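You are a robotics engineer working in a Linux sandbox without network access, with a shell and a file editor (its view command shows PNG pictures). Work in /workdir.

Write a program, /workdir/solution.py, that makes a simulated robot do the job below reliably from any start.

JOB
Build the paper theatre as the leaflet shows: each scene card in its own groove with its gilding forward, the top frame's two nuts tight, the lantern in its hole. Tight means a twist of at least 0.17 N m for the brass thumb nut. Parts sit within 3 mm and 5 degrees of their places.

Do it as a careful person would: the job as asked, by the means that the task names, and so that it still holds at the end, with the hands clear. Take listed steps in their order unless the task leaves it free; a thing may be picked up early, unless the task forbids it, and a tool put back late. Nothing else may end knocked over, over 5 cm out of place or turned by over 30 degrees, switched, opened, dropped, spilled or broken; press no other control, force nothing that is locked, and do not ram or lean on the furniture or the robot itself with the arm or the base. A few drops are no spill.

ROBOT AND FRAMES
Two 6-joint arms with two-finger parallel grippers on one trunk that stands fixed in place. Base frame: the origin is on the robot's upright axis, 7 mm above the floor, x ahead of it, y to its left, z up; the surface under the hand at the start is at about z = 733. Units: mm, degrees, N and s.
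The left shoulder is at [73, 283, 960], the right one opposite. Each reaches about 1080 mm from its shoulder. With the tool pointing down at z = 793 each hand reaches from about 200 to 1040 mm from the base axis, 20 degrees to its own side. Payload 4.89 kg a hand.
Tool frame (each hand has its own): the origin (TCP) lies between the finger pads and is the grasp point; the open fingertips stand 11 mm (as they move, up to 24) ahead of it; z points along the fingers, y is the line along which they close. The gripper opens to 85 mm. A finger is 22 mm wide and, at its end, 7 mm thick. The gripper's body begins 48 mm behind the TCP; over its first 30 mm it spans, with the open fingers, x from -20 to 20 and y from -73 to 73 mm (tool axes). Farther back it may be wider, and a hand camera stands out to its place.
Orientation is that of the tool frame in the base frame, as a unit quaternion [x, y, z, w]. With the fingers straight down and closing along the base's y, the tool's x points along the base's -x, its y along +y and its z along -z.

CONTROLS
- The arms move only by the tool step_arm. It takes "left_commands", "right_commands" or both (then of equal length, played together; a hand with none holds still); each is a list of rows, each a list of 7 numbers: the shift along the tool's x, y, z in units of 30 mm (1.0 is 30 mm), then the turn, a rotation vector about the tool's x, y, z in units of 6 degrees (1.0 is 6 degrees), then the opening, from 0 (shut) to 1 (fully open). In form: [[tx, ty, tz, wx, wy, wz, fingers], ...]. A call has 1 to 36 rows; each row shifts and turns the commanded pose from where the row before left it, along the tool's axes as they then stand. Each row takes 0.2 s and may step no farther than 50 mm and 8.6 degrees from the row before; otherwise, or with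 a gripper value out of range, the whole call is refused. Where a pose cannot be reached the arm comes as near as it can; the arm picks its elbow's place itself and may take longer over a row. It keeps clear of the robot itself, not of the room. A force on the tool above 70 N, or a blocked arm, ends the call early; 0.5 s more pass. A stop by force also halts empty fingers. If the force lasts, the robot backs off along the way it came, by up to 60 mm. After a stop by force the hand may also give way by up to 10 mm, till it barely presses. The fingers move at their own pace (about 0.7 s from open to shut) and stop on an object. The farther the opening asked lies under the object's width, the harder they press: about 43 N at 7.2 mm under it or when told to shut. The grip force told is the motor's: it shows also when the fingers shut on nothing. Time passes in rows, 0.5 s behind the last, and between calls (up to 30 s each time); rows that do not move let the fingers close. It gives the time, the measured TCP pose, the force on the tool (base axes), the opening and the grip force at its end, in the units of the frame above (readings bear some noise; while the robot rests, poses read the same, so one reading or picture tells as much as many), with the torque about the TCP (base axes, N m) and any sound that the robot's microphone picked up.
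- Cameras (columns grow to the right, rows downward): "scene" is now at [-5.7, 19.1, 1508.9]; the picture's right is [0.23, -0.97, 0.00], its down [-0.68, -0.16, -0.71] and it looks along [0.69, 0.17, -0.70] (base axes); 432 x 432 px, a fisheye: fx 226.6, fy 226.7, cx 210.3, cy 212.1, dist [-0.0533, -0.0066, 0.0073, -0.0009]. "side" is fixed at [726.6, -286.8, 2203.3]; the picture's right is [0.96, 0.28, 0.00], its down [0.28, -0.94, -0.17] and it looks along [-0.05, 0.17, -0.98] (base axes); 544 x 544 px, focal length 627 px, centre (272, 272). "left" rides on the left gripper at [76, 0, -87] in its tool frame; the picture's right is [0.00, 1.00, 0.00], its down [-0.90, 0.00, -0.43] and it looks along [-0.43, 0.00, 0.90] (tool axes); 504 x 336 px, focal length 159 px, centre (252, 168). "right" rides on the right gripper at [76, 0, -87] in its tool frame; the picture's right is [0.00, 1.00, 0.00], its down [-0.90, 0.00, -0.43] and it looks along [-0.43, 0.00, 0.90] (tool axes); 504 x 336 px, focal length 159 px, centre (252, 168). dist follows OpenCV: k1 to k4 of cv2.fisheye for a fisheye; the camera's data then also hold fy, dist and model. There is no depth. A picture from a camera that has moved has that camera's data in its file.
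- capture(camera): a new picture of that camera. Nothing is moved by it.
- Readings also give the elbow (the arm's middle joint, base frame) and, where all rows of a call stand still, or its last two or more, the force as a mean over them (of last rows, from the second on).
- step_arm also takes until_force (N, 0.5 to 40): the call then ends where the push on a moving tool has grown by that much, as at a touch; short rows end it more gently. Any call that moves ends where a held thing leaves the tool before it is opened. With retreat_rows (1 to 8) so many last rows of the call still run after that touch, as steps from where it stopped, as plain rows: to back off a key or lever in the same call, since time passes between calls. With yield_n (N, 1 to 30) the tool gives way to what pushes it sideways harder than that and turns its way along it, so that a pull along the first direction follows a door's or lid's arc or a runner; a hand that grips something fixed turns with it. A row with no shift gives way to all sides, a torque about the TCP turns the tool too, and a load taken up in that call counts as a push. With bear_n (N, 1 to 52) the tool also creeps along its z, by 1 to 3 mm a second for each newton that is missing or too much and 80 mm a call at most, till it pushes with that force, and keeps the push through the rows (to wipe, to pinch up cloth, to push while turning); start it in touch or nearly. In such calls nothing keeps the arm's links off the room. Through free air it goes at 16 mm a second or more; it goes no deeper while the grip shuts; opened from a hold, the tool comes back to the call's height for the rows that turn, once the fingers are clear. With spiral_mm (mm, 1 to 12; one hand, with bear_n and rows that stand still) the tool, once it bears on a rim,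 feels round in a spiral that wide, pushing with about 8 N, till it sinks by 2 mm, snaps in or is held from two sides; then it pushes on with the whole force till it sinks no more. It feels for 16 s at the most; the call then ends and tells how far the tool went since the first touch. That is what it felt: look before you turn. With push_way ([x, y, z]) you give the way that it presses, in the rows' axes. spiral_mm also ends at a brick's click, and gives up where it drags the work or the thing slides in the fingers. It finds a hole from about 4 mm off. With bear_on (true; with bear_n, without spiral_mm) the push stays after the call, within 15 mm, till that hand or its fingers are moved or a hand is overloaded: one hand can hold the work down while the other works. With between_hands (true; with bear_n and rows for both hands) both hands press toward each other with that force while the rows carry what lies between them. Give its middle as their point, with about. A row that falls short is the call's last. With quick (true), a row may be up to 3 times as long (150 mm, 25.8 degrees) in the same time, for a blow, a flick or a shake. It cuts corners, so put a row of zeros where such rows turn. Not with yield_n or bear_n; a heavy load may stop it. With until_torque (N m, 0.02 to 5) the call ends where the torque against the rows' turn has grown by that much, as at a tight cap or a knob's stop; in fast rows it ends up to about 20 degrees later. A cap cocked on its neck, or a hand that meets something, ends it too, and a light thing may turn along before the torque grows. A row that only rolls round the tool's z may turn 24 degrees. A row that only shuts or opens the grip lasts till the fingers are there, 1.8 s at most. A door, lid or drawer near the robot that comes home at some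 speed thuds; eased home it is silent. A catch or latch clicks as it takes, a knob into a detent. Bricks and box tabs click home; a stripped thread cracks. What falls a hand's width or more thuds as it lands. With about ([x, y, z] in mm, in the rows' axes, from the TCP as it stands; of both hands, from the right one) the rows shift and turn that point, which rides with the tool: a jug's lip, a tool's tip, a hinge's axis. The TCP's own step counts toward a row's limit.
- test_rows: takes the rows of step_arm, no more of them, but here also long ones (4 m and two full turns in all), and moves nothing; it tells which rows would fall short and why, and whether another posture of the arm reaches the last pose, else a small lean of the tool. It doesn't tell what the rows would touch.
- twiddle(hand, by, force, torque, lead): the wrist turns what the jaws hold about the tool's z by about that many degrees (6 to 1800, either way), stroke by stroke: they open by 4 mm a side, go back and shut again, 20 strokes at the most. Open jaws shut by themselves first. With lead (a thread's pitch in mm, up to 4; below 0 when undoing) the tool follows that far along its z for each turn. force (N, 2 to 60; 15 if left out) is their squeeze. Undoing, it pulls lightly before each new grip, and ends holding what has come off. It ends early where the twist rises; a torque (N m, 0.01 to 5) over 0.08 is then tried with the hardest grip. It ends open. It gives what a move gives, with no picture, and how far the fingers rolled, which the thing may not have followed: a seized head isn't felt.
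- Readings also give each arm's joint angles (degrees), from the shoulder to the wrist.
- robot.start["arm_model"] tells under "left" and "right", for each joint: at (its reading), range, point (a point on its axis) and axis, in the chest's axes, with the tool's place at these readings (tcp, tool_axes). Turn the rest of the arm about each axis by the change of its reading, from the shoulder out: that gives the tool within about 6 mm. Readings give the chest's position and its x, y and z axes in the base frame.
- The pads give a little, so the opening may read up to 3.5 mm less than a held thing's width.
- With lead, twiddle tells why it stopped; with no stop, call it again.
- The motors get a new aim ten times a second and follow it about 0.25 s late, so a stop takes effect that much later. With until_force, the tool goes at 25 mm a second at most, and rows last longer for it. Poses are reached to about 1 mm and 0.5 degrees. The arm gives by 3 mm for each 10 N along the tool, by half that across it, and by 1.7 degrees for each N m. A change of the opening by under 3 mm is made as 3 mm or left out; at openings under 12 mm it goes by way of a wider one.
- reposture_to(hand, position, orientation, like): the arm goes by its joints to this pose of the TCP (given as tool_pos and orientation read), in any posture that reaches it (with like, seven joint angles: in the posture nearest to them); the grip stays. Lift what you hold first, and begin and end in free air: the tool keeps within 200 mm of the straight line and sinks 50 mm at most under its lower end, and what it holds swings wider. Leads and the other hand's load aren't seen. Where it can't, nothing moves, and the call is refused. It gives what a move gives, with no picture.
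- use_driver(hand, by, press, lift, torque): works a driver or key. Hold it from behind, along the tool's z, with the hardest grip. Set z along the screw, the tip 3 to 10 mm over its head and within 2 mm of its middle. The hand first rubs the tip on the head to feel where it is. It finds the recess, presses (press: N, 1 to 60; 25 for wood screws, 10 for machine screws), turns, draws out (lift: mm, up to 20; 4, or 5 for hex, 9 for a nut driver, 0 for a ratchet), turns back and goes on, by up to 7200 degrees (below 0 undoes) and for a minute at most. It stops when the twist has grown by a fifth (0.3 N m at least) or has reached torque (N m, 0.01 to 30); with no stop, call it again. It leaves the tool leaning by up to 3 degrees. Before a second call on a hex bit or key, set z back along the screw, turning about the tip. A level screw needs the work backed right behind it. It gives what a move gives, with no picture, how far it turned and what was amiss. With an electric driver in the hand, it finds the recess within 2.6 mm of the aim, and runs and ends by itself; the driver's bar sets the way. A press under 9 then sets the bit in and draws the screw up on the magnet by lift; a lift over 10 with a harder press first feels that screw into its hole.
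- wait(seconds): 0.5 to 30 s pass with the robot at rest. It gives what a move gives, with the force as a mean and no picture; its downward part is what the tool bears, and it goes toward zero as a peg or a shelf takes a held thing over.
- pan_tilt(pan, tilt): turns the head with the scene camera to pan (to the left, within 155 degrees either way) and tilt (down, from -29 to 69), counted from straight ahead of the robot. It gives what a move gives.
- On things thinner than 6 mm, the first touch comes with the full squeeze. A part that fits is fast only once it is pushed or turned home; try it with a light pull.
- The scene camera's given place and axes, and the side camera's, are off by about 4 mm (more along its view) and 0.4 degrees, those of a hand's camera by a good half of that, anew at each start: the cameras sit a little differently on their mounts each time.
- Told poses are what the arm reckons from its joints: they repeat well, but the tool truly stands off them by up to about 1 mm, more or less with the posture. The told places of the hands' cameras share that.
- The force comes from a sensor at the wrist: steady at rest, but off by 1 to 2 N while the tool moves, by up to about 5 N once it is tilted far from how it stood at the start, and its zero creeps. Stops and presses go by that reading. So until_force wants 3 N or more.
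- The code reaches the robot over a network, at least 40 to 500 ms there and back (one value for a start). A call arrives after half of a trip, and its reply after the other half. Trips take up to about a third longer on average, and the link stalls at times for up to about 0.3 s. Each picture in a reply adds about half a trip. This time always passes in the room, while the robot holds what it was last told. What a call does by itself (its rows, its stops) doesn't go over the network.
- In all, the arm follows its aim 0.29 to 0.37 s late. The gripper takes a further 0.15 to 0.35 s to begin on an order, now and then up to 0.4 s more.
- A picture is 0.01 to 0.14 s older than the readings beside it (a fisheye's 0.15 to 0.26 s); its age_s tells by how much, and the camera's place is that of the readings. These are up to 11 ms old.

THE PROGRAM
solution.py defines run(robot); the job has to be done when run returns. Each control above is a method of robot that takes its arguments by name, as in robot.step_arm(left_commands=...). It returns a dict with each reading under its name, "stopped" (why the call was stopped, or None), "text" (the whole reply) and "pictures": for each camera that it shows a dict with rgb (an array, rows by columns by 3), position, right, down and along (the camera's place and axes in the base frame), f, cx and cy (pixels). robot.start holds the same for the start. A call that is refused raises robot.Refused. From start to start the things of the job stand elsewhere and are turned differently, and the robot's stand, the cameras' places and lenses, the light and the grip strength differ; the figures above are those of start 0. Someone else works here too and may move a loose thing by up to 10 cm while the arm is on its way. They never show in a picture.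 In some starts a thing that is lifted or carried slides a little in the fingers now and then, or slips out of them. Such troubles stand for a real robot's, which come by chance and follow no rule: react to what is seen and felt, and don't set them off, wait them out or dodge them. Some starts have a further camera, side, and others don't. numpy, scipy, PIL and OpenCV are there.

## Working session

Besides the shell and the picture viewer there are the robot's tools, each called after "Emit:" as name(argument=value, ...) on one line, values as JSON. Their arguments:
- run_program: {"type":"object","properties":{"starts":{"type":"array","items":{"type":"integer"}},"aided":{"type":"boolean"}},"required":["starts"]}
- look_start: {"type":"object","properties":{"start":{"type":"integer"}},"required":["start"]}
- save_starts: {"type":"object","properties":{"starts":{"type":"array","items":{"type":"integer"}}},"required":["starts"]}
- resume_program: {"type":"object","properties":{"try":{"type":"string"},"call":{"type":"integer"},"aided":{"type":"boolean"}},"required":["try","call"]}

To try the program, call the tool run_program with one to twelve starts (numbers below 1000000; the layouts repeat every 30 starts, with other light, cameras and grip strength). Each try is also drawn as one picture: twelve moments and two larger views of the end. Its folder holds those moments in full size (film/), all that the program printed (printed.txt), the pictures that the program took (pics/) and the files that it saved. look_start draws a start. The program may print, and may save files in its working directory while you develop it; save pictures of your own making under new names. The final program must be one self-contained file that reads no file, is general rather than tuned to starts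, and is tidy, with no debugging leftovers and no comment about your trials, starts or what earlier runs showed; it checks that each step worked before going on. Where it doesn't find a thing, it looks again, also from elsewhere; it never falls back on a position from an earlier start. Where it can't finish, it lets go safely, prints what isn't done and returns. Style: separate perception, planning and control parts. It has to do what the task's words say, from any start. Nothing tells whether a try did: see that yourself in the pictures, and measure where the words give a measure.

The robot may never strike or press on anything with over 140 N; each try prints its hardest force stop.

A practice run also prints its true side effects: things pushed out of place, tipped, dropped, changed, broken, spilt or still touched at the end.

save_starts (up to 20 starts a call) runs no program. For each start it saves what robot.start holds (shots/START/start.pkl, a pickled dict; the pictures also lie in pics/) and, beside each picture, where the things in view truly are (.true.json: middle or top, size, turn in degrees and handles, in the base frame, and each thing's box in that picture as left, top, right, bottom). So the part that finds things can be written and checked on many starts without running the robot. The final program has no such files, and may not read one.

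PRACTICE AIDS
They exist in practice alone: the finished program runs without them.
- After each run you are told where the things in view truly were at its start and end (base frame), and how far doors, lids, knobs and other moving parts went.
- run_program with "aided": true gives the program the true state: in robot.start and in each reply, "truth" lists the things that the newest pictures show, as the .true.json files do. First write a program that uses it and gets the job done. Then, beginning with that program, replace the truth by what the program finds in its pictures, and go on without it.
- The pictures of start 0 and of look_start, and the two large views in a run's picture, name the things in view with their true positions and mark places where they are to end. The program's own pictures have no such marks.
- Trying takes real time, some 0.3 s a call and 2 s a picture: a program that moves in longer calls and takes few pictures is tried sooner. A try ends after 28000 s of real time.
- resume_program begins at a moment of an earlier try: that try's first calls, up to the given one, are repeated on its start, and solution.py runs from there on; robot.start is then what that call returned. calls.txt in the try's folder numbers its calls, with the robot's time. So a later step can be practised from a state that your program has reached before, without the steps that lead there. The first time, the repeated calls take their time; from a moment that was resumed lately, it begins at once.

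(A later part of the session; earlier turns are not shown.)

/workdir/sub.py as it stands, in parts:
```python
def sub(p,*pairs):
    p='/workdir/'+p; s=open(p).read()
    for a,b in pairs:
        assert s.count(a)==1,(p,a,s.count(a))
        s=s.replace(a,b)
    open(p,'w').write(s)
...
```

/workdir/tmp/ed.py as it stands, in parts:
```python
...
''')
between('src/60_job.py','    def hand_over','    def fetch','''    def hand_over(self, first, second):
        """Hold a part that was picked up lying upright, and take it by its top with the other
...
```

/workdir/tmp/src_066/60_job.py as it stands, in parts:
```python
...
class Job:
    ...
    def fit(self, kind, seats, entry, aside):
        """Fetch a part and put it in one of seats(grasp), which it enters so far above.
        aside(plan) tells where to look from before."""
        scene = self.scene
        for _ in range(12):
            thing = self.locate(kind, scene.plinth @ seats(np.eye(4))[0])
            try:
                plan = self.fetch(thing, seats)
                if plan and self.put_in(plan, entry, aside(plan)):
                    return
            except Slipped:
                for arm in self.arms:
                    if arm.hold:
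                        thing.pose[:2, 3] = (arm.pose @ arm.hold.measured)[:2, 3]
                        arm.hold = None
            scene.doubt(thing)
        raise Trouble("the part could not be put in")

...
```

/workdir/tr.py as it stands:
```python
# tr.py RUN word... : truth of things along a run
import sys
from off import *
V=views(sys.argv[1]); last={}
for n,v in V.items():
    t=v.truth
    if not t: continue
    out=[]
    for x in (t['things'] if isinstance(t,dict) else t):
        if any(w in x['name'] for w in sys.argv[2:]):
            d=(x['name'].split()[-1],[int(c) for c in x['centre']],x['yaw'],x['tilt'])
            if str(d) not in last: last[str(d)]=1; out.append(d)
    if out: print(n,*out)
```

```bash
cd /workdir && ./py tr.py 033_start36 wall frame nut | awk '$1>270' | cut -c1-260; awk '/STATE 351/,/STATE 421/' runs/033_start36/log.txt | grep -v "fit \|n=4 " | cut -c1-330; ./py tr.py 021_start13 wall frame nut | awk '$1>370' | cut -c1-260
```

```text
282 ('frame', [722, -293, 793], -76.0, 0)
284 ('frame', [607, -61, 916], 94.0, 1)
286 ('frame', [607, -61, 894], 95.0, 1)
300 ('frame', [607, -61, 858], 95.0, 0)
308 ('nut', [756, -9, 795], -42.0, 0)
310 ('nut', [611, -123, 904], 18.0, 0)
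312 ('nut', [615, -149, 896], 18.0, 0)
325 ('wall', [612, -131, 806], 95.0, 0) ('nut', [614, -149, 876], 18.0, 0)
334 ('nut', [625, 350, 795], -24.0, 0)
336 ('nut', [601, 2, 905], -24.0, 0)
338 ('nut', [598, 27, 896], -24.0, 1)
351 ('wall', [599, 8, 806], -85.0, 0) ('frame', [606, -61, 858], 95.0, 0) ('nut', [597, 26, 876], -24.0, 0)
368 ('wall', [599, 8, 806], -85.0, 2) ('frame', [606, -62, 859], 95.0, 0) ('nut', [597, 26, 876], -25.0, 0) ('nut', [613, -150, 871], 15.0, 0)
384 ('wall', [600, 9, 806], -85.0, 1) ('nut', [598, 27, 871], -27.0, 0) ('nut', [613, -149, 871], 15.0, 0)
393 ('nut', [598, 27, 870], -32.0, 0)
405 ('wall', [600, 9, 806], -85.0, 0) ('frame', [606, -62, 858], 95.0, 0) ('nut', [613, -149, 870], 8.0, 0)
414 ('frame', [606, -62, 858], 94.0, 0)
424 ('wall', [600, 8, 806], -85.0, 0) ('wall', [611, -131, 806], 95.0, 0) ('frame', [606, -63, 858], 94.0, 0) ('nut', [598, 26, 870], -32.0, 0) ('nut', [612, -149, 870], 10.0, 0)
STATE 351 ('tighten_nuts',)
#352 t=708.7 right step_arm n=5  p=[ 430.8 -521.3 1065.1] w=42.5 F=[-0.3 -0.7  0.4] M=[ 0.08 -0.06  0.  ] G=0.0  
#353 t=713.0 left step_arm n=18  p=[ 429.9  519.6 1067.9] w=34.3 F=[ 1.1  0.  -0.2] M=[-0.01  0.17  0.01] G=0.1  
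#354 t=716.5 right step_arm n=14  p=[ 613.3 -149.5  931.1] w=42.5 F=[-0.3 -1.1  0.5] M=[ 0.14 -0.05 -0.02] G=0.0  
#356 t=718.3 right step_arm n=5  p=[ 614.7 -149.2  912.4] w=42.5 F=[-0.2 -0.4  0.9] M=[ 0.05 -0.02  0.  ] G=0.0  
#359 t=774.9 right twiddle n=0 {'by': 720, 'lead': 1.0, 'torque': 0.18, 'force': 15} p=[ 613.9 -149.2  896. ] w=37.1 F=[-0.1 -0.4  1. ] M=[ 0.02 -0.02 -0.01] G=0.0  fingers rolled: 720.0 | strokes: 6
#360 t=776.0 right step_arm n=2  p=[ 613.8 -149.2  895.1] w=37.1 F=[-0.2 -0.2  1.2] M=[ 0.01 -0.02  0.01] G=0.1  
#361 t=830.2 right twiddle n=0 {'by': 720, 'lead': 1.0, 'torque': 0.18, 'force': 15} p=[ 613.9 -149.   893.6] w=36.3 F=[-0.1 -0.7  0.7] M=[ 0.08  0.   -0.02] G=0.0  fingers rolled: 720.0 | strokes: 6
#362 t=831.4 right step_arm n=2  p=[ 613.8 -148.8  892.7] w=36.3 F=[-0.3 -0.4  0.7] M=[ 0.05 -0.03 -0.03] G=0.1  
#363 t=861.7 right twiddle n=0 {'by': 360, 'lead': 1.0, 'torque': 0.18, 'force': 15} p=[ 613.7 -149.   892.2] w=37.4 F=[-0.1 -1.1  0.4] M=[ 0.13 -0.02 -0.02] G=0.1  fingers rolled: 360.0 | strokes: 4
#364 t=863.4 right step_arm n=5  p=[ 613.1 -148.2  921.8] w=37.4 F=[-0.3 -1.   0.3] M=[ 0.11 -0.06  0.  ] G=0.0  
#366 t=866.9 right step_arm n=5  p=[ 613.2 -148.2  921.8] w=42.5 F=[ 0.2 -1.   0.1] M=[0.12 0.03 0.01] G=0.1  
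#367 t=869.2 right step_arm n=8  p=[598.1  26.2 930.7] w=42.5 F=[ 0.6 -0.8  0.9] M=[ 0.08  0.08 -0.03] G=0.0  
#369 t=871.0 right step_arm n=5  p=[597.7  24.9 912.2] w=42.5 F=[ 0.5 -0.6  1.1] M=[0.06 0.07 0.  ] G=0.1  
#376 t=933.3 right twiddle n=0 {'by': 720, 'lead': 1.0, 'torque': 0.18, 'force': 15} p=[597.8  25.8 895.3] w=37.1 F=[-0.4 -0.4  0.9] M=[ 0.04 -0.05 -0.02] G=0.0  fingers rolled: 720.0 | strokes: 6
#377 t=934.4 right step_arm n=2  p=[597.2  25.8 894.8] w=37.1 F=[ 0.  -0.7  0.5] M=[0.09 0.01 0.  ] G=0.1  
#378 t=990.9 right twiddle n=0 {'by': 720, 'lead': 1.0, 'torque': 0.18, 'force': 15} p=[597.7  27.1 894. ] w=37.1 F=[-0.6 -0.8  0.5] M=[ 0.1  -0.08 -0.01] G=0.0  fingers rolled: 720.0 | strokes: 6
#379 t=992.0 right step_arm n=2  p=[598.3  24.9 892.8] w=37.1 F=[-0.3 -0.3  0.9] M=[ 0.06 -0.04  0.  ] G=0.0  
#380 t=1022.6 right twiddle n=0 {'by': 360, 'lead': 1.0, 'torque': 0.18, 'force': 15} p=[598.4  26.7 892.1] w=36.3 F=[ 0.1 -1.   0.7] M=[ 0.11  0.02 -0.03] G=0.1  fingers rolled: 360.0 | strokes: 4
#382 t=1026.3 right step_arm n=5  p=[598.3  26.3 921.9] w=42.5 F=[-0.3 -0.8  0.9] M=[ 0.09 -0.02 -0.03] G=0.0  
#385 t=1029.6 right step_arm n=5  p=[598.1  25.5 907. ] w=42.5 F=[ 0.  -1.5  0.3] M=[ 0.2   0.01 -0.01] G=0.1  
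#387 t=1062.8 right twiddle n=0 {'by': 720, 'lead': 1.0, 'torque': 0.18, 'force': 60} p=[598.2  26.5 891.8] w=36.7 F=[ 0.1 -0.5  0.4] M=[ 0.04  0.02 -0.02] G=0.0 the twist at the wrist rose to the torque asked for fingers rolled: 293.0 | strokes: 4
#388 t=1077.9 right twiddle n=0 {'by': 90, 'lead': 1.0, 'torque': 0.28, 'force': 60} p=[598.1  26.7 891.9] w=37.4 F=[ 0.3 -0.6  0.1] M=[ 0.08  0.05 -0.03] G=0.0 the twist at the wrist rose to the torque asked for fingers rolled: 16.0 | strokes: 2
#390 t=1084.1 right step_arm n=20  p=[598.1  26.7 921.9] w=37.4 F=[ 0.1 -0.5 -0.5] M=[ 0.06  0.03 -0.03] G=0.2  
#391 t=1086.0 right step_arm n=5  p=[598.1  26.7 921.9] w=42.5 F=[ 0.5 -0.6 -0.4] M=[ 0.08  0.07 -0.02] G=0.0  
#392 t=1089.5 right step_arm n=14  p=[ 614.  -149.5  926.4] w=42.5 F=[ 0.  -0.9  0.3] M=[ 0.11  0.02 -0.02] G=0.0  
#394 t=1091.4 right step_arm n=5  p=[ 612.8 -149.   907. ] w=42.5 F=[ 0.  -0.6  0.8] M=[0.07 0.   0.  ] G=0.1  
#399 t=1141.4 right twiddle n=0 {'by': 720, 'lead': 1.0, 'torque': 0.18, 'force': 60} p=[ 613.1 -148.9  892.6] w=36.7 F=[-0.1 -0.6  0.5] M=[ 0.08 -0.01  0.  ] G=0.1 the twist at the wrist rose to the torque asked for fingers rolled: 337.0 | strokes: 5
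#400 t=1157.0 right twiddle n=0 {'by': 90, 'lead': 1.0, 'torque': 0.28, 'force': 60} p=[ 613.1 -148.8  892.5] w=37.4 F=[ 0.  -1.   0.5] M=[ 0.13  0.01 -0.02] G=0.1 the twist at the wrist rose to the torque asked for fingers rolled: 11.0 | strokes: 2
#401 t=1158.7 right step_arm n=5  p=[ 612.8 -148.6  922.5] w=37.4 F=[0.2 0.  0.3] M=[-0.01  0.02 -0.05] G=0.1  
#402 t=1161.0 right step_arm n=8  p=[ 612.9 -148.6  922.5] w=37.4 F=[ 0.1 -0.4  0.5] M=[ 0.04  0.02 -0.02] G=0.1  
#403 t=1162.9 right step_arm n=5  p=[ 612.9 -148.7  922.5] w=42.5 F=[ 0.4 -0.6  0.5] M=[ 0.08  0.05 -0.01] G=0.0  
#404 t=1166.5 right step_arm n=14  p=[599.1  26.5 925.3] w=42.5 F=[-0.2 -1.   0.5] M=[ 0.13 -0.03 -0.03] G=0.0  
#406 t=1168.3 right step_arm n=5  p=[598.6  26.2 906.9] w=42.5 F=[ 0.1 -1.1  0.9] M=[ 0.14  0.03 -0.02] G=0.0  
#408 t=1183.5 right twiddle n=0 {'by': 720, 'lead': 1.0, 'torque': 0.18, 'force': 60} p=[597.9  26.3 891.4] w=37.4 F=[-0.1 -0.8  0.6] M=[ 0.1  -0.01  0.  ] G=0.1 the twist at the wrist rose to the torque asked for fingers rolled: 0.0 | strokes: 2
#409 t=1199.0 right twiddle n=0 {'by': 90, 'lead': 1.0, 'torque': 0.28, 'force': 60} p=[597.7  26.6 891.4] w=36.3 F=[-0.1 -0.3  0.6] M=[0.04 0.   0.  ] G=0.1 the twist at the wrist rose to the torque asked for fingers rolled: 20.0 | strokes: 2
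#411 t=1202.4 right step_arm n=6  p=[597.6  26.3 921.4] w=36.3 F=[ 0.2 -1.   0.8] M=[ 0.12  0.04 -0.01] G=0.0  
#412 t=1204.5 right step_arm n=5  p=[597.6  26.3 921.4] w=42.5 F=[ 0.  -0.9  0.4] M=[ 0.12  0.02 -0.01] G=0.0  
#413 t=1208.0 right step_arm n=14  p=[ 611.6 -149.6  926.2] w=42.5 F=[-0.1 -0.5  1.9] M=[ 0.06  0.   -0.02] G=0.0  
#415 t=1209.9 right step_arm n=5  p=[ 612.3 -149.1  906.1] w=42.5 F=[ 0.4 -1.   0.7] M=[0.12 0.08 0.  ] G=0.1  
#418 t=1226.8 right twiddle n=0 {'by': 720, 'lead': 1.0, 'torque': 0.18, 'force': 60} p=[ 612.5 -149.   891.8] w=37.4 F=[ 0.3 -0.9  0.6] M=[0.09 0.04 0.  ] G=0.1 the twist at the wrist rose to the torque asked for fingers rolled: 0.0 | strokes: 2
#419 t=1241.2 right twiddle n=0 {'by': 90, 'lead': 1.0, 'torque': 0.28, 'force': 60} p=[ 612.5 -148.9  891.9] w=37.1 F=[-0.4 -1.3  1.3] M=[ 0.17 -0.07 -0.02] G=0.0 the twist at the wrist rose to the torque asked for fingers rolled: 5.0 | strokes: 2
#420 t=1242.9 right step_arm n=5  p=[ 612.3 -149.1  921.8] w=37.1 F=[-0.3 -0.9  0.1] M=[ 0.11 -0.05 -0.01] G=0.1  
STATE 421 ('fit_lantern',)
373 ('nut', [617, 7, 902], 76.0, 1)
375 ('nut', [616, 31, 893], 76.0, 0)
388 ('wall', [616, 12, 804], -90.0, 0) ('wall', [615, -125, 804], 90.0, 0) ('nut', [616, 31, 874], 76.0, 0)
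409 ('wall', [616, 11, 804], -90.0, 0) ('wall', [615, -127, 804], 90.0, 1) ('frame', [615, -57, 856], -90.0, 0) ('nut', [614, -145, 869], 168.0, 0)
425 ('wall', [615, -127, 804], 89.0, 0) ('frame', [615, -57, 857], -91.0, 0) ('nut', [616, 30, 868], 39.0, 0) ('nut', [615, -146, 869], 168.0, 0)
438 ('frame', [615, -57, 856], -91.0, 0) ('nut', [614, -146, 868], 146.0, 0)
453 ('nut', [616, 30, 868], 38.0, 0)
465 ('nut', [614, -146, 868], 144.0, 0)
475 ('nut', [617, 30, 868], 38.0, 0)
489 ('nut', [614, -146, 868], 138.0, 0)
```

```bash
cd /workdir && cat > tmp/e.py <<'EOF'
from sub import *
sub('src/60_job.py',
("""            except Slipped:
                for arm in self.arms:
""","""            except Slipped as slip:
                print(f"Looking for the {kind} again: {slip}.")
                for arm in self.arms:
"""))
EOF
PYTHONPATH=. python3 tmp/e.py && ./build.sh
```

```text
(no output)
```

Emit:
run_program(starts=[101,102,103,104,105,106,107,108,109,110,111,112])

```text
start 101: the program ran to its end; ended at 1393 s after 488 calls; force stops 0; side effects: none; picture: runs/069_start101/film.png
truly, at the start (base frame, mm): grooved wall middle [811.0, 52.0, 803.0], turned 174.0 degrees; grooved wall middle [721.0, -411.0, 803.0], turned 174.0 degrees; sky scene card middle [672.0, -406.0, 798.0], turned -96.0 degrees; hill scene card middle [724.0, 61.0, 798.0], turned -96.0 degrees; town scene card middle [644.0, 70.0, 798.0], turned -96.0 degrees; forest scene card middle [634.0, -402.0, 798.0], turned -96.0 degrees; fence scene card middle [762.0, 57.0, 798.0], turned -96.0 degrees; curtain scene card middle [595.0, -398.0, 798.0], turned -96.0 degrees; arch scene card middle [683.0, 65.0, 798.0], turned -96.0 degrees; top frame middle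 [810.0, -453.0, 754.0], turned -97.0 degrees; toy street lantern middle [651.0, -525.0, 788.0], turned -96.0 degrees; brass thumb nut middle [817.0, 225.0, 757.0], turned 171.0 degrees; brass thumb nut middle [947.0, 105.0, 757.0], turned -84.0 degrees; theatre plinth middle [748.0, -178.0, 814.0], turned -96.0 degrees
truly, at the end (base frame, mm): grooved wall middle [772.0, -111.0, 808.0], turned -96.0 degrees; grooved wall middle [757.0, -248.0, 808.0], turned 84.0 degrees; sky scene card middle [811.0, -185.0, 811.0], turned -96.0 degrees; hill scene card middle [796.0, -183.0, 811.0], turned -96.0 degrees; town scene card middle [780.0, -181.0, 811.0], turned -96.0 degrees; forest scene card middle [764.0, -180.0, 811.0], turned -96.0 degrees; fence scene card middle [748.0, -178.0, 811.0], turned -97.0 degrees; curtain scene card middle [732.0, -176.0, 811.0], turned -97.0 degrees; arch scene card middle [716.0, -175.0, 811.0], turned -96.0 degrees; top frame middle [764.0, -179.0, 860.0], turned -96.0 degrees; toy street lantern middle [682.0, -128.0, 794.0], turned -96.0 degrees; brass thumb nut middle [774.0, -92.0, 872.0], turned 127.0 degrees; brass thumb nut middle [754.0, -267.0, 872.0], turned -157.0 degrees
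The theatre is built.

start 102: the program ran to its end; ended at 1400 s after 481 calls; force stops 0; side effects: none; picture: runs/069_start102/film.png
truly, at the start (base frame, mm): grooved wall middle [700.0, 55.0, 798.0], turned 174.0 degrees; grooved wall middle [610.0, -408.0, 798.0], turned 174.0 degrees; sky scene card middle [561.0, -403.0, 793.0], turned -96.0 degrees; hill scene card middle [613.0, 64.0, 793.0], turned -96.0 degrees; town scene card middle [533.0, 73.0, 793.0], turned -96.0 degrees; forest scene card middle [522.0, -399.0, 793.0], turned -96.0 degrees; fence scene card middle [651.0, 60.0, 793.0], turned -96.0 degrees; curtain scene card middle [483.0, -394.0, 793.0], turned -96.0 degrees; arch scene card middle [572.0, 69.0, 793.0], turned -96.0 degrees; top frame middle [707.0, -467.0, 750.0], turned -95.0 degrees; toy street lantern middle [539.0, -521.0, 784.0], turned -96.0 degrees; brass thumb nut middle [528.0, 200.0, 752.0], turned -101.0 degrees; brass thumb nut middle [627.0, 269.0, 752.0], turned -103.0 degrees; theatre plinth middle [637.0, -175.0, 809.0], turned -96.0 degrees
truly, at the end (base frame, mm): grooved wall middle [661.0, -107.0, 803.0], turned -97.0 degrees; grooved wall middle [645.0, -244.0, 803.0], turned 83.0 degrees; sky scene card middle [701.0, -182.0, 806.0], turned -97.0 degrees; hill scene card middle [685.0, -180.0, 806.0], turned -97.0 degrees; town scene card middle [669.0, -177.0, 806.0], turned -97.0 degrees; forest scene card middle [653.0, -177.0, 806.0], turned -97.0 degrees; fence scene card middle [637.0, -174.0, 806.0], turned -97.0 degrees; curtain scene card middle [622.0, -173.0, 806.0], turned -97.0 degrees; arch scene card middle [606.0, -170.0, 806.0], turned -97.0 degrees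; top frame middle [653.0, -176.0, 856.0], turned -96.0 degrees; toy street lantern middle [571.0, -125.0, 790.0], turned 173.0 degrees; brass thumb nut middle [643.0, -263.0, 867.0], turned -100.0 degrees; brass thumb nut middle [663.0, -89.0, 867.0], turned -147.0 degrees
The theatre is built.

start 103: the program ran to its end; ended at 899 s after 404 calls; force stops 0; side effects: none; picture: runs/069_start103/film.png
truly, at the start (base frame, mm): grooved wall middle [640.0, 177.0, 799.0], turned 179.0 degrees; grooved wall middle [595.0, -292.0, 799.0], turned 179.0 degrees; sky scene card middle [546.0, -292.0, 794.0], turned -91.0 degrees; hill scene card middle [552.0, 178.0, 794.0], turned -91.0 degrees; town scene card middle [472.0, 179.0, 794.0], turned -91.0 degrees; forest scene card middle [507.0, -291.0, 794.0], turned -91.0 degrees; fence scene card middle [591.0, 178.0, 794.0], turned -91.0 degrees; curtain scene card middle [468.0, -291.0, 794.0], turned -91.0 degrees; arch scene card middle [511.0, 179.0, 794.0], turned -91.0 degrees; top frame middle [775.0, -304.0, 750.0], turned -82.0 degrees; toy street lantern middle [536.0, -412.0, 784.0], turned -91.0 degrees; brass thumb nut middle [701.0, 413.0, 753.0], turned 76.0 degrees; brass thumb nut middle [468.0, -2.0, 753.0], turned 171.0 degrees; theatre plinth middle [600.0, -57.0, 810.0], turned -91.0 degrees
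truly, at the end (base frame, mm): grooved wall middle [617.0, 23.0, 810.0], turned -90.0 degrees; grooved wall middle [616.0, -115.0, 805.0], turned 90.0 degrees; sky scene card middle [665.0, -47.0, 810.0], turned -90.0 degrees; hill scene card middle [649.0, -47.0, 810.0], turned -90.0 degrees; town scene card middle [633.0, -47.0, 810.0], turned -90.0 degrees; forest scene card middle [616.0, -47.0, 810.0], turned -90.0 degrees; fence scene card middle [600.0, -47.0, 810.0], turned -90.0 degrees; curtain scene card middle [585.0, -47.0, 810.0], turned -91.0 degrees; arch scene card middle [568.0, -47.0, 810.0], turned -91.0 degrees; top frame middle [616.0, -48.0, 860.0], turned 90.0 degrees; toy street lantern middle [536.0, -412.0, 784.0], turned -91.0 degrees; brass thumb nut middle [702.0, 406.0, 753.0], turned 77.0 degrees; brass thumb nut middle [615.0, -137.0, 874.0], turned 171.0 degrees
Stopped at the left nut: the theatre is not where it stood.
Not done: the left nut, tightening the nuts, the lantern.

start 104: the program ran to its end; ended at 1414 s after 504 calls; force stops 0; side effects: none; picture: runs/069_start104/film.png
truly, at the start (base frame, mm): grooved wall middle [797.0, 3.0, 787.0], turned 174.0 degrees; grooved wall middle [707.0, -460.0, 787.0], turned 174.0 degrees; sky scene card middle [658.0, -455.0, 782.0], turned -96.0 degrees; hill scene card middle [709.0, 12.0, 782.0], turned -96.0 degrees; town scene card middle [630.0, 21.0, 782.0], turned -96.0 degrees; forest scene card middle [620.0, -451.0, 782.0], turned -96.0 degrees; fence scene card middle [748.0, 8.0, 782.0], turned -96.0 degrees; curtain scene card middle [581.0, -447.0, 782.0], turned -96.0 degrees; arch scene card middle [668.0, 17.0, 782.0], turned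 -96.0 degrees; top frame middle [917.0, -533.0, 738.0], turned -105.0 degrees; toy street lantern middle [637.0, -573.0, 772.0], turned -96.0 degrees; brass thumb nut middle [891.0, 58.0, 741.0], turned 117.0 degrees; brass thumb nut middle [580.0, -197.0, 741.0], turned 99.0 degrees; theatre plinth middle [734.0, -227.0, 798.0], turned -96.0 degrees
truly, at the end (base frame, mm): grooved wall middle [757.0, -161.0, 792.0], turned -96.0 degrees; grooved wall middle [742.0, -298.0, 792.0], turned 84.0 degrees; sky scene card middle [796.0, -235.0, 795.0], turned -96.0 degrees; hill scene card middle [781.0, -233.0, 795.0], turned -96.0 degrees; town scene card middle [765.0, -231.0, 795.0], turned -96.0 degrees; forest scene card middle [749.0, -229.0, 795.0], turned -96.0 degrees; fence scene card middle [733.0, -227.0, 795.0], turned -96.0 degrees; curtain scene card middle [717.0, -226.0, 795.0], turned -96.0 degrees; arch scene card middle [702.0, -224.0, 795.0], turned -96.0 degrees; top frame middle [748.0, -229.0, 844.0], turned -96.0 degrees; toy street lantern middle [667.0, -178.0, 778.0], turned -96.0 degrees; brass thumb nut middle [758.0, -142.0, 856.0], turned 76.0 degrees; brass thumb nut middle [740.0, -317.0, 856.0], turned 62.0 degrees
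Looking for the frame again: the part slipped out of the right hand.
The theatre is built.

start 105: the program ran to its end; ended at 1495 s after 478 calls; force stops 0; side effects: none; picture: runs/069_start105/film.png
truly, at the start (base frame, mm): grooved wall middle [791.0, 140.0, 786.0], turned 176.0 degrees; grooved wall middle [715.0, -326.0, 786.0], turned 176.0 degrees; sky scene card middle [666.0, -322.0, 781.0], turned -94.0 degrees; hill scene card middle [703.0, 147.0, 781.0], turned -94.0 degrees; town scene card middle [623.0, 153.0, 781.0], turned -94.0 degrees; forest scene card middle [627.0, -319.0, 781.0], turned -94.0 degrees; fence scene card middle [742.0, 144.0, 781.0], turned -94.0 degrees; curtain scene card middle [589.0, -316.0, 781.0], turned -94.0 degrees; arch scene card middle [662.0, 150.0, 781.0], turned -94.0 degrees; top frame middle [816.0, -429.0, 737.0], turned 81.0 degrees; toy street lantern middle [648.0, -441.0, 771.0], turned -94.0 degrees; brass thumb nut middle [582.0, 16.0, 740.0], turned -48.0 degrees; brass thumb nut middle [602.0, 269.0, 740.0], turned -116.0 degrees; theatre plinth middle [735.0, -91.0, 797.0], turned -94.0 degrees
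truly, at the end (base frame, mm): grooved wall middle [757.0, -23.0, 791.0], turned -94.0 degrees; grooved wall middle [747.0, -161.0, 791.0], turned 86.0 degrees; sky scene card middle [799.0, -95.0, 794.0], turned -94.0 degrees; hill scene card middle [783.0, -95.0, 794.0], turned -94.0 degrees; town scene card middle [767.0, -93.0, 794.0], turned -94.0 degrees; forest scene card middle [751.0, -93.0, 794.0], turned -94.0 degrees; fence scene card middle [736.0, -90.0, 794.0], turned -94.0 degrees; curtain scene card middle [719.0, -90.0, 794.0], turned -94.0 degrees; arch scene card middle [704.0, -87.0, 794.0], turned -94.0 degrees; top frame middle [752.0, -92.0, 843.0], turned 85.0 degrees; toy street lantern middle [667.0, -44.0, 777.0], turned -94.0 degrees; brass thumb nut middle [745.0, -180.0, 854.0], turned -77.0 degrees; brass thumb nut middle [758.0, -4.0, 855.0], turned -123.0 degrees
The theatre is built.

start 106: the program ran to its end; ended at 1446 s after 507 calls; force stops 0; side effects: none; picture: runs/069_start106/film.png
truly, at the start (base frame, mm): grooved wall middle [768.0, 223.0, 797.0], turned 180.0 degrees; grooved wall middle [727.0, -247.0, 797.0], turned 180.0 degrees; sky scene card middle [678.0, -247.0, 792.0], turned -90.0 degrees; hill scene card middle [680.0, 223.0, 792.0], turned -90.0 degrees; town scene card middle [600.0, 223.0, 792.0], turned -90.0 degrees; forest scene card middle [639.0, -247.0, 792.0], turned -90.0 degrees; fence scene card middle [718.0, 223.0, 792.0], turned -90.0 degrees; curtain scene card middle [600.0, -247.0, 792.0], turned -90.0 degrees; arch scene card middle [638.0, 223.0, 792.0], turned -90.0 degrees; top frame middle [852.0, -289.0, 748.0], turned -67.0 degrees; toy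 street lantern middle [669.0, -367.0, 782.0], turned -90.0 degrees; brass thumb nut middle [755.0, 419.0, 751.0], turned -17.0 degrees; brass thumb nut middle [890.0, 53.0, 751.0], turned -135.0 degrees; theatre plinth middle [729.0, -12.0, 808.0], turned -90.0 degrees
truly, at the end (base frame, mm): grooved wall middle [746.0, 57.0, 802.0], turned -90.0 degrees; grooved wall middle [746.0, -81.0, 802.0], turned 90.0 degrees; sky scene card middle [794.0, -13.0, 805.0], turned -90.0 degrees; hill scene card middle [778.0, -12.0, 805.0], turned -90.0 degrees; town scene card middle [762.0, -12.0, 805.0], turned -90.0 degrees; forest scene card middle [746.0, -13.0, 805.0], turned -90.0 degrees; fence scene card middle [730.0, -13.0, 805.0], turned -90.0 degrees; curtain scene card middle [714.0, -13.0, 805.0], turned -90.0 degrees; arch scene card middle [698.0, -11.0, 805.0], turned -90.0 degrees; top frame middle [746.0, -12.0, 854.0], turned -90.0 degrees; toy street lantern middle [659.0, 30.0, 788.0], turned -90.0 degrees; brass thumb nut middle [746.0, 76.0, 866.0], turned -59.0 degrees; brass thumb nut middle [746.0, -100.0, 866.0], turned -112.0 degrees
Looking for the fence again: the part slipped out of the left hand.
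The theatre is built.

start 107: the program ran to its end; ended at 1514 s after 486 calls; force stops 0; side effects: none; picture: runs/069_start107/film.png
truly, at the start (base frame, mm): grooved wall middle [726.0, 306.0, 788.0], turned -173.0 degrees; grooved wall middle [740.0, -165.0, 788.0], turned -173.0 degrees; sky scene card middle [691.0, -171.0, 783.0], turned -83.0 degrees; hill scene card middle [639.0, 296.0, 783.0], turned -83.0 degrees; town scene card middle [559.0, 287.0, 783.0], turned -83.0 degrees; forest scene card middle [652.0, -175.0, 783.0], turned -83.0 degrees; fence scene card middle [677.0, 301.0, 783.0], turned -83.0 degrees; curtain scene card middle [614.0, -180.0, 783.0], turned -83.0 degrees; arch scene card middle [598.0, 292.0, 783.0], turned -83.0 degrees; top frame middle [896.0, -195.0, 739.0], turned 85.0 degrees; toy street lantern middle [696.0, -291.0, 774.0], turned -83.0 degrees; brass thumb nut middle [669.0, 413.0, 742.0], turned -10.0 degrees; brass thumb nut middle [770.0, 512.0, 742.0], turned -176.0 degrees; theatre plinth middle [715.0, 68.0, 799.0], turned -83.0 degrees
truly, at the end (base frame, mm): grooved wall middle [724.0, 139.0, 793.0], turned -84.0 degrees; grooved wall middle [739.0, 1.0, 793.0], turned 96.0 degrees; sky scene card middle [779.0, 74.0, 796.0], turned -84.0 degrees; hill scene card middle [763.0, 74.0, 796.0], turned -84.0 degrees; town scene card middle [747.0, 72.0, 796.0], turned -84.0 degrees; forest scene card middle [731.0, 71.0, 796.0], turned -84.0 degrees; fence scene card middle [715.0, 69.0, 796.0], turned -84.0 degrees; curtain scene card middle [699.0, 67.0, 796.0], turned -84.0 degrees; arch scene card middle [684.0, 64.0, 796.0], turned -84.0 degrees; top frame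 middle [731.0, 70.0, 845.0], turned 96.0 degrees; toy street lantern middle [640.0, 102.0, 779.0], turned -84.0 degrees; brass thumb nut middle [740.0, -18.0, 857.0], turned -3.0 degrees; brass thumb nut middle [722.0, 157.0, 857.0], turned 147.0 degrees
Looking for the hill again: the part slipped out of the left hand.
The theatre is built.

start 108: the program ran to its end; ended at 1459 s after 468 calls; force stops 0; side effects: none; picture: runs/069_start108/film.png
truly, at the start (base frame, mm): grooved wall middle [690.0, 232.0, 799.0], turned -177.0 degrees; grooved wall middle [676.0, -240.0, 799.0], turned -177.0 degrees; sky scene card middle [627.0, -242.0, 794.0], turned -87.0 degrees; hill scene card middle [603.0, 227.0, 794.0], turned -87.0 degrees; town scene card middle [523.0, 222.0, 794.0], turned -87.0 degrees; forest scene card middle [588.0, -245.0, 794.0], turned -87.0 degrees; fence scene card middle [641.0, 229.0, 794.0], turned -87.0 degrees; curtain scene card middle [550.0, -247.0, 794.0], turned -87.0 degrees; arch scene card middle [562.0, 225.0, 794.0], turned -87.0 degrees; top frame middle [777.0, -255.0, 751.0], turned -84.0 degrees; toy street lantern middle [625.0, -363.0, 785.0], turned -87.0 degrees; brass thumb nut middle [517.0, 325.0, 753.0], turned -121.0 degrees; brass thumb nut middle [825.0, 63.0, 753.0], turned 74.0 degrees; theatre plinth middle [665.0, -5.0, 810.0], turned -87.0 degrees; fibre paste jar lid middle [1046.0, 537.0, 809.0], turned -83.0 degrees; fibre paste jar middle [1046.0, 537.0, 779.0], turned -83.0 degrees
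truly, at the end (base frame, mm): grooved wall middle [678.0, 64.0, 804.0], turned -87.0 degrees; grooved wall middle [685.0, -74.0, 804.0], turned 93.0 degrees; sky scene card middle [729.0, -2.0, 807.0], turned -87.0 degrees; hill scene card middle [713.0, -3.0, 807.0], turned -87.0 degrees; town scene card middle [697.0, -4.0, 807.0], turned -87.0 degrees; forest scene card middle [681.0, -6.0, 807.0], turned -87.0 degrees; fence scene card middle [665.0, -5.0, 807.0], turned -87.0 degrees; curtain scene card middle [649.0, -6.0, 807.0], turned -87.0 degrees; arch scene card middle [634.0, -8.0, 807.0], turned -87.0 degrees; top frame middle [681.0, -4.0, 856.0], turned 93.0 degrees; toy street lantern middle [592.0, 33.0, 791.0], turned -87.0 degrees; brass thumb nut middle [676.0, 83.0, 868.0], turned -89.0 degrees; brass thumb nut middle [685.0, -92.0, 868.0], turned 111.0 degrees
The theatre is built.

start 109: the program ran to its end; ended at 923 s after 443 calls; force stops 0; side effects: none; picture: runs/069_start109/film.png
truly, at the start (base frame, mm): grooved wall middle [735.0, 284.0, 791.0], turned -179.0 degrees; grooved wall middle [702.0, -186.0, 791.0], turned -179.0 degrees; sky scene card middle [652.0, -187.0, 786.0], turned -89.0 degrees; hill scene card middle [647.0, 283.0, 786.0], turned -89.0 degrees; town scene card middle [567.0, 282.0, 786.0], turned -89.0 degrees; forest scene card middle [614.0, -187.0, 786.0], turned -89.0 degrees; fence scene card middle [686.0, 284.0, 786.0], turned -89.0 degrees; curtain scene card middle [575.0, -188.0, 786.0], turned -89.0 degrees; arch scene card middle [606.0, 282.0, 786.0], turned -89.0 degrees; top frame middle [839.0, -289.0, 743.0], turned -6.0 degrees; toy street lantern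 middle [645.0, -307.0, 777.0], turned -89.0 degrees; brass thumb nut middle [757.0, 187.0, 745.0], turned -113.0 degrees; brass thumb nut middle [852.0, 188.0, 745.0], turned -34.0 degrees; theatre plinth middle [700.0, 49.0, 802.0], turned -89.0 degrees
truly, at the end (base frame, mm): grooved wall middle [716.0, 131.0, 803.0], turned -89.0 degrees; grooved wall middle [718.0, -7.0, 797.0], turned 91.0 degrees; sky scene card middle [765.0, 62.0, 803.0], turned -89.0 degrees; hill scene card middle [749.0, 62.0, 803.0], turned -89.0 degrees; town scene card middle [733.0, 62.0, 803.0], turned -89.0 degrees; forest scene card middle [717.0, 61.0, 803.0], turned -89.0 degrees; fence scene card middle [701.0, 61.0, 803.0], turned -89.0 degrees; curtain scene card middle [685.0, 61.0, 803.0], turned -89.0 degrees; arch scene card middle [669.0, 61.0, 803.0], turned -89.0 degrees; top frame middle [717.0, 61.0, 852.0], turned -89.0 degrees; toy street lantern middle [645.0, -307.0, 777.0], turned -89.0 degrees; brass thumb nut middle [718.0, -28.0, 867.0], turned -23.0 degrees; brass thumb nut middle [851.0, 189.0, 745.0], turned -31.0 degrees
Looking for the fence again: the part slipped out of the left hand.
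Stopped at the left nut: the theatre is not where it stood.
Not done: the left nut, tightening the nuts, the lantern.

start 110: the program ran to its end; ended at 1410 s after 463 calls; force stops 0; side effects: none; picture: runs/069_start110/film.png
truly, at the start (base frame, mm): grooved wall middle [702.0, 169.0, 794.0], turned -174.0 degrees; grooved wall middle [712.0, -303.0, 794.0], turned -174.0 degrees; sky scene card middle [663.0, -308.0, 789.0], turned -84.0 degrees; hill scene card middle [614.0, 159.0, 789.0], turned -84.0 degrees; town scene card middle [535.0, 151.0, 789.0], turned -84.0 degrees; forest scene card middle [624.0, -312.0, 789.0], turned -84.0 degrees; fence scene card middle [653.0, 163.0, 789.0], turned -84.0 degrees; curtain scene card middle [585.0, -316.0, 789.0], turned -84.0 degrees; arch scene card middle [573.0, 155.0, 789.0], turned -84.0 degrees; top frame middle [911.0, -267.0, 745.0], turned -84.0 degrees; toy street lantern middle [667.0, -428.0, 779.0], turned -84.0 degrees; brass thumb nut middle [569.0, -79.0, 748.0], turned -20.0 degrees; brass thumb nut middle [800.0, 72.0, 748.0], turned 90.0 degrees; theatre plinth middle [689.0, -69.0, 805.0], turned -84.0 degrees; leaflet middle [961.0, 86.0, 873.0], turned -82.0 degrees; fibre paste jar lid middle [1041.0, 491.0, 803.0], turned -80.0 degrees
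truly, at the end (base frame, mm): grooved wall middle [698.0, 2.0, 799.0], turned -84.0 degrees; grooved wall middle [713.0, -136.0, 799.0], turned 96.0 degrees; sky scene card middle [753.0, -61.0, 802.0], turned -84.0 degrees; hill scene card middle [737.0, -63.0, 802.0], turned -84.0 degrees; town scene card middle [721.0, -66.0, 802.0], turned -84.0 degrees; forest scene card middle [706.0, -67.0, 802.0], turned -84.0 degrees; fence scene card middle [690.0, -69.0, 802.0], turned -84.0 degrees; curtain scene card middle [674.0, -69.0, 802.0], turned -84.0 degrees; arch scene card middle [658.0, -71.0, 802.0], turned -84.0 degrees; top frame middle [705.0, -67.0, 851.0], turned -84.0 degrees; toy street lantern middle [615.0, -35.0, 785.0], turned -83.0 degrees; brass thumb nut middle [715.0, -154.0, 862.0], turned -42.0 degrees; brass thumb nut middle [696.0, 21.0, 863.0], turned -172.0 degrees
The theatre is built.

start 111: the program ran to its end; ended at 1385 s after 459 calls; force stops 0; side effects: none; picture: runs/069_start111/film.png
truly, at the start (base frame, mm): grooved wall middle [813.0, 105.0, 795.0], turned 175.0 degrees; grooved wall middle [734.0, -360.0, 795.0], turned 175.0 degrees; sky scene card middle [685.0, -356.0, 790.0], turned -95.0 degrees; hill scene card middle [726.0, 113.0, 790.0], turned -95.0 degrees; town scene card middle [646.0, 119.0, 790.0], turned -95.0 degrees; forest scene card middle [646.0, -352.0, 790.0], turned -95.0 degrees; fence scene card middle [765.0, 109.0, 790.0], turned -95.0 degrees; curtain scene card middle [608.0, -349.0, 790.0], turned -95.0 degrees; arch scene card middle [685.0, 116.0, 790.0], turned -95.0 degrees; top frame middle [840.0, -475.0, 747.0], turned -92.0 degrees; toy street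 lantern middle [666.0, -475.0, 781.0], turned -95.0 degrees; brass thumb nut middle [670.0, 277.0, 749.0], turned 128.0 degrees; brass thumb nut middle [940.0, 198.0, 749.0], turned 23.0 degrees; theatre plinth middle [756.0, -126.0, 806.0], turned -95.0 degrees; leaflet middle [980.0, -116.0, 875.0], turned -100.0 degrees
truly, at the end (base frame, mm): grooved wall middle [777.0, -59.0, 800.0], turned -95.0 degrees; grooved wall middle [766.0, -197.0, 800.0], turned 85.0 degrees; sky scene card middle [819.0, -133.0, 803.0], turned -95.0 degrees; hill scene card middle [803.0, -132.0, 803.0], turned -95.0 degrees; town scene card middle [787.0, -129.0, 803.0], turned -95.0 degrees; forest scene card middle [772.0, -129.0, 803.0], turned -95.0 degrees; fence scene card middle [756.0, -128.0, 803.0], turned -95.0 degrees; curtain scene card middle [740.0, -126.0, 803.0], turned -95.0 degrees; arch scene card middle [724.0, -125.0, 803.0], turned -95.0 degrees; top frame middle [771.0, -128.0, 853.0], turned -95.0 degrees; toy street lantern middle [688.0, -79.0, 787.0], turned -94.0 degrees; brass thumb nut middle [779.0, -40.0, 864.0], turned 87.0 degrees; brass thumb nut middle [764.0, -216.0, 864.0], turned -62.0 degrees
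The theatre is built.

start 112: the program ran to its end; ended at 1553 s after 497 calls; force stops 0; side effects: none; picture: runs/069_start112/film.png
truly, at the start (base frame, mm): grooved wall middle [715.0, 111.0, 784.0], turned 174.0 degrees; grooved wall middle [622.0, -351.0, 784.0], turned 174.0 degrees; sky scene card middle [574.0, -345.0, 779.0], turned -96.0 degrees; hill scene card middle [628.0, 121.0, 779.0], turned -96.0 degrees; town scene card middle [548.0, 130.0, 779.0], turned -96.0 degrees; forest scene card middle [535.0, -341.0, 779.0], turned -96.0 degrees; fence scene card middle [666.0, 117.0, 779.0], turned -96.0 degrees; curtain scene card middle [496.0, -337.0, 779.0], turned -96.0 degrees; arch scene card middle [587.0, 126.0, 779.0], turned -96.0 degrees; top frame middle [736.0, -415.0, 736.0], turned -95.0 degrees; toy street lantern middle [551.0, -464.0, 770.0], turned -96.0 degrees; brass thumb nut middle [528.0, -44.0, 738.0], turned -147.0 degrees; brass thumb nut middle [853.0, 46.0, 738.0], turned 99.0 degrees; leaflet middle [972.0, -278.0, 864.0], turned -98.0 degrees; theatre plinth middle [651.0, -118.0, 795.0], turned -96.0 degrees
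truly, at the end (base frame, mm): grooved wall middle [676.0, -51.0, 789.0], turned -97.0 degrees; grooved wall middle [659.0, -188.0, 789.0], turned 83.0 degrees; sky scene card middle [715.0, -126.0, 792.0], turned -97.0 degrees; hill scene card middle [699.0, -124.0, 792.0], turned -97.0 degrees; town scene card middle [683.0, -121.0, 792.0], turned -97.0 degrees; forest scene card middle [667.0, -119.0, 792.0], turned -97.0 degrees; fence scene card middle [651.0, -118.0, 792.0], turned -97.0 degrees; curtain scene card middle [635.0, -115.0, 792.0], turned -97.0 degrees; arch scene card middle [620.0, -113.0, 792.0], turned -97.0 degrees; top frame middle [667.0, -119.0, 842.0], turned 83.0 degrees; toy street lantern middle [586.0, -67.0, 776.0], turned 23.0 degrees; brass thumb nut middle [656.0, -207.0, 853.0], turned 178.0 degrees; brass thumb nut middle [678.0, -32.0, 853.0], turned 58.0 degrees
The theatre is built.
```

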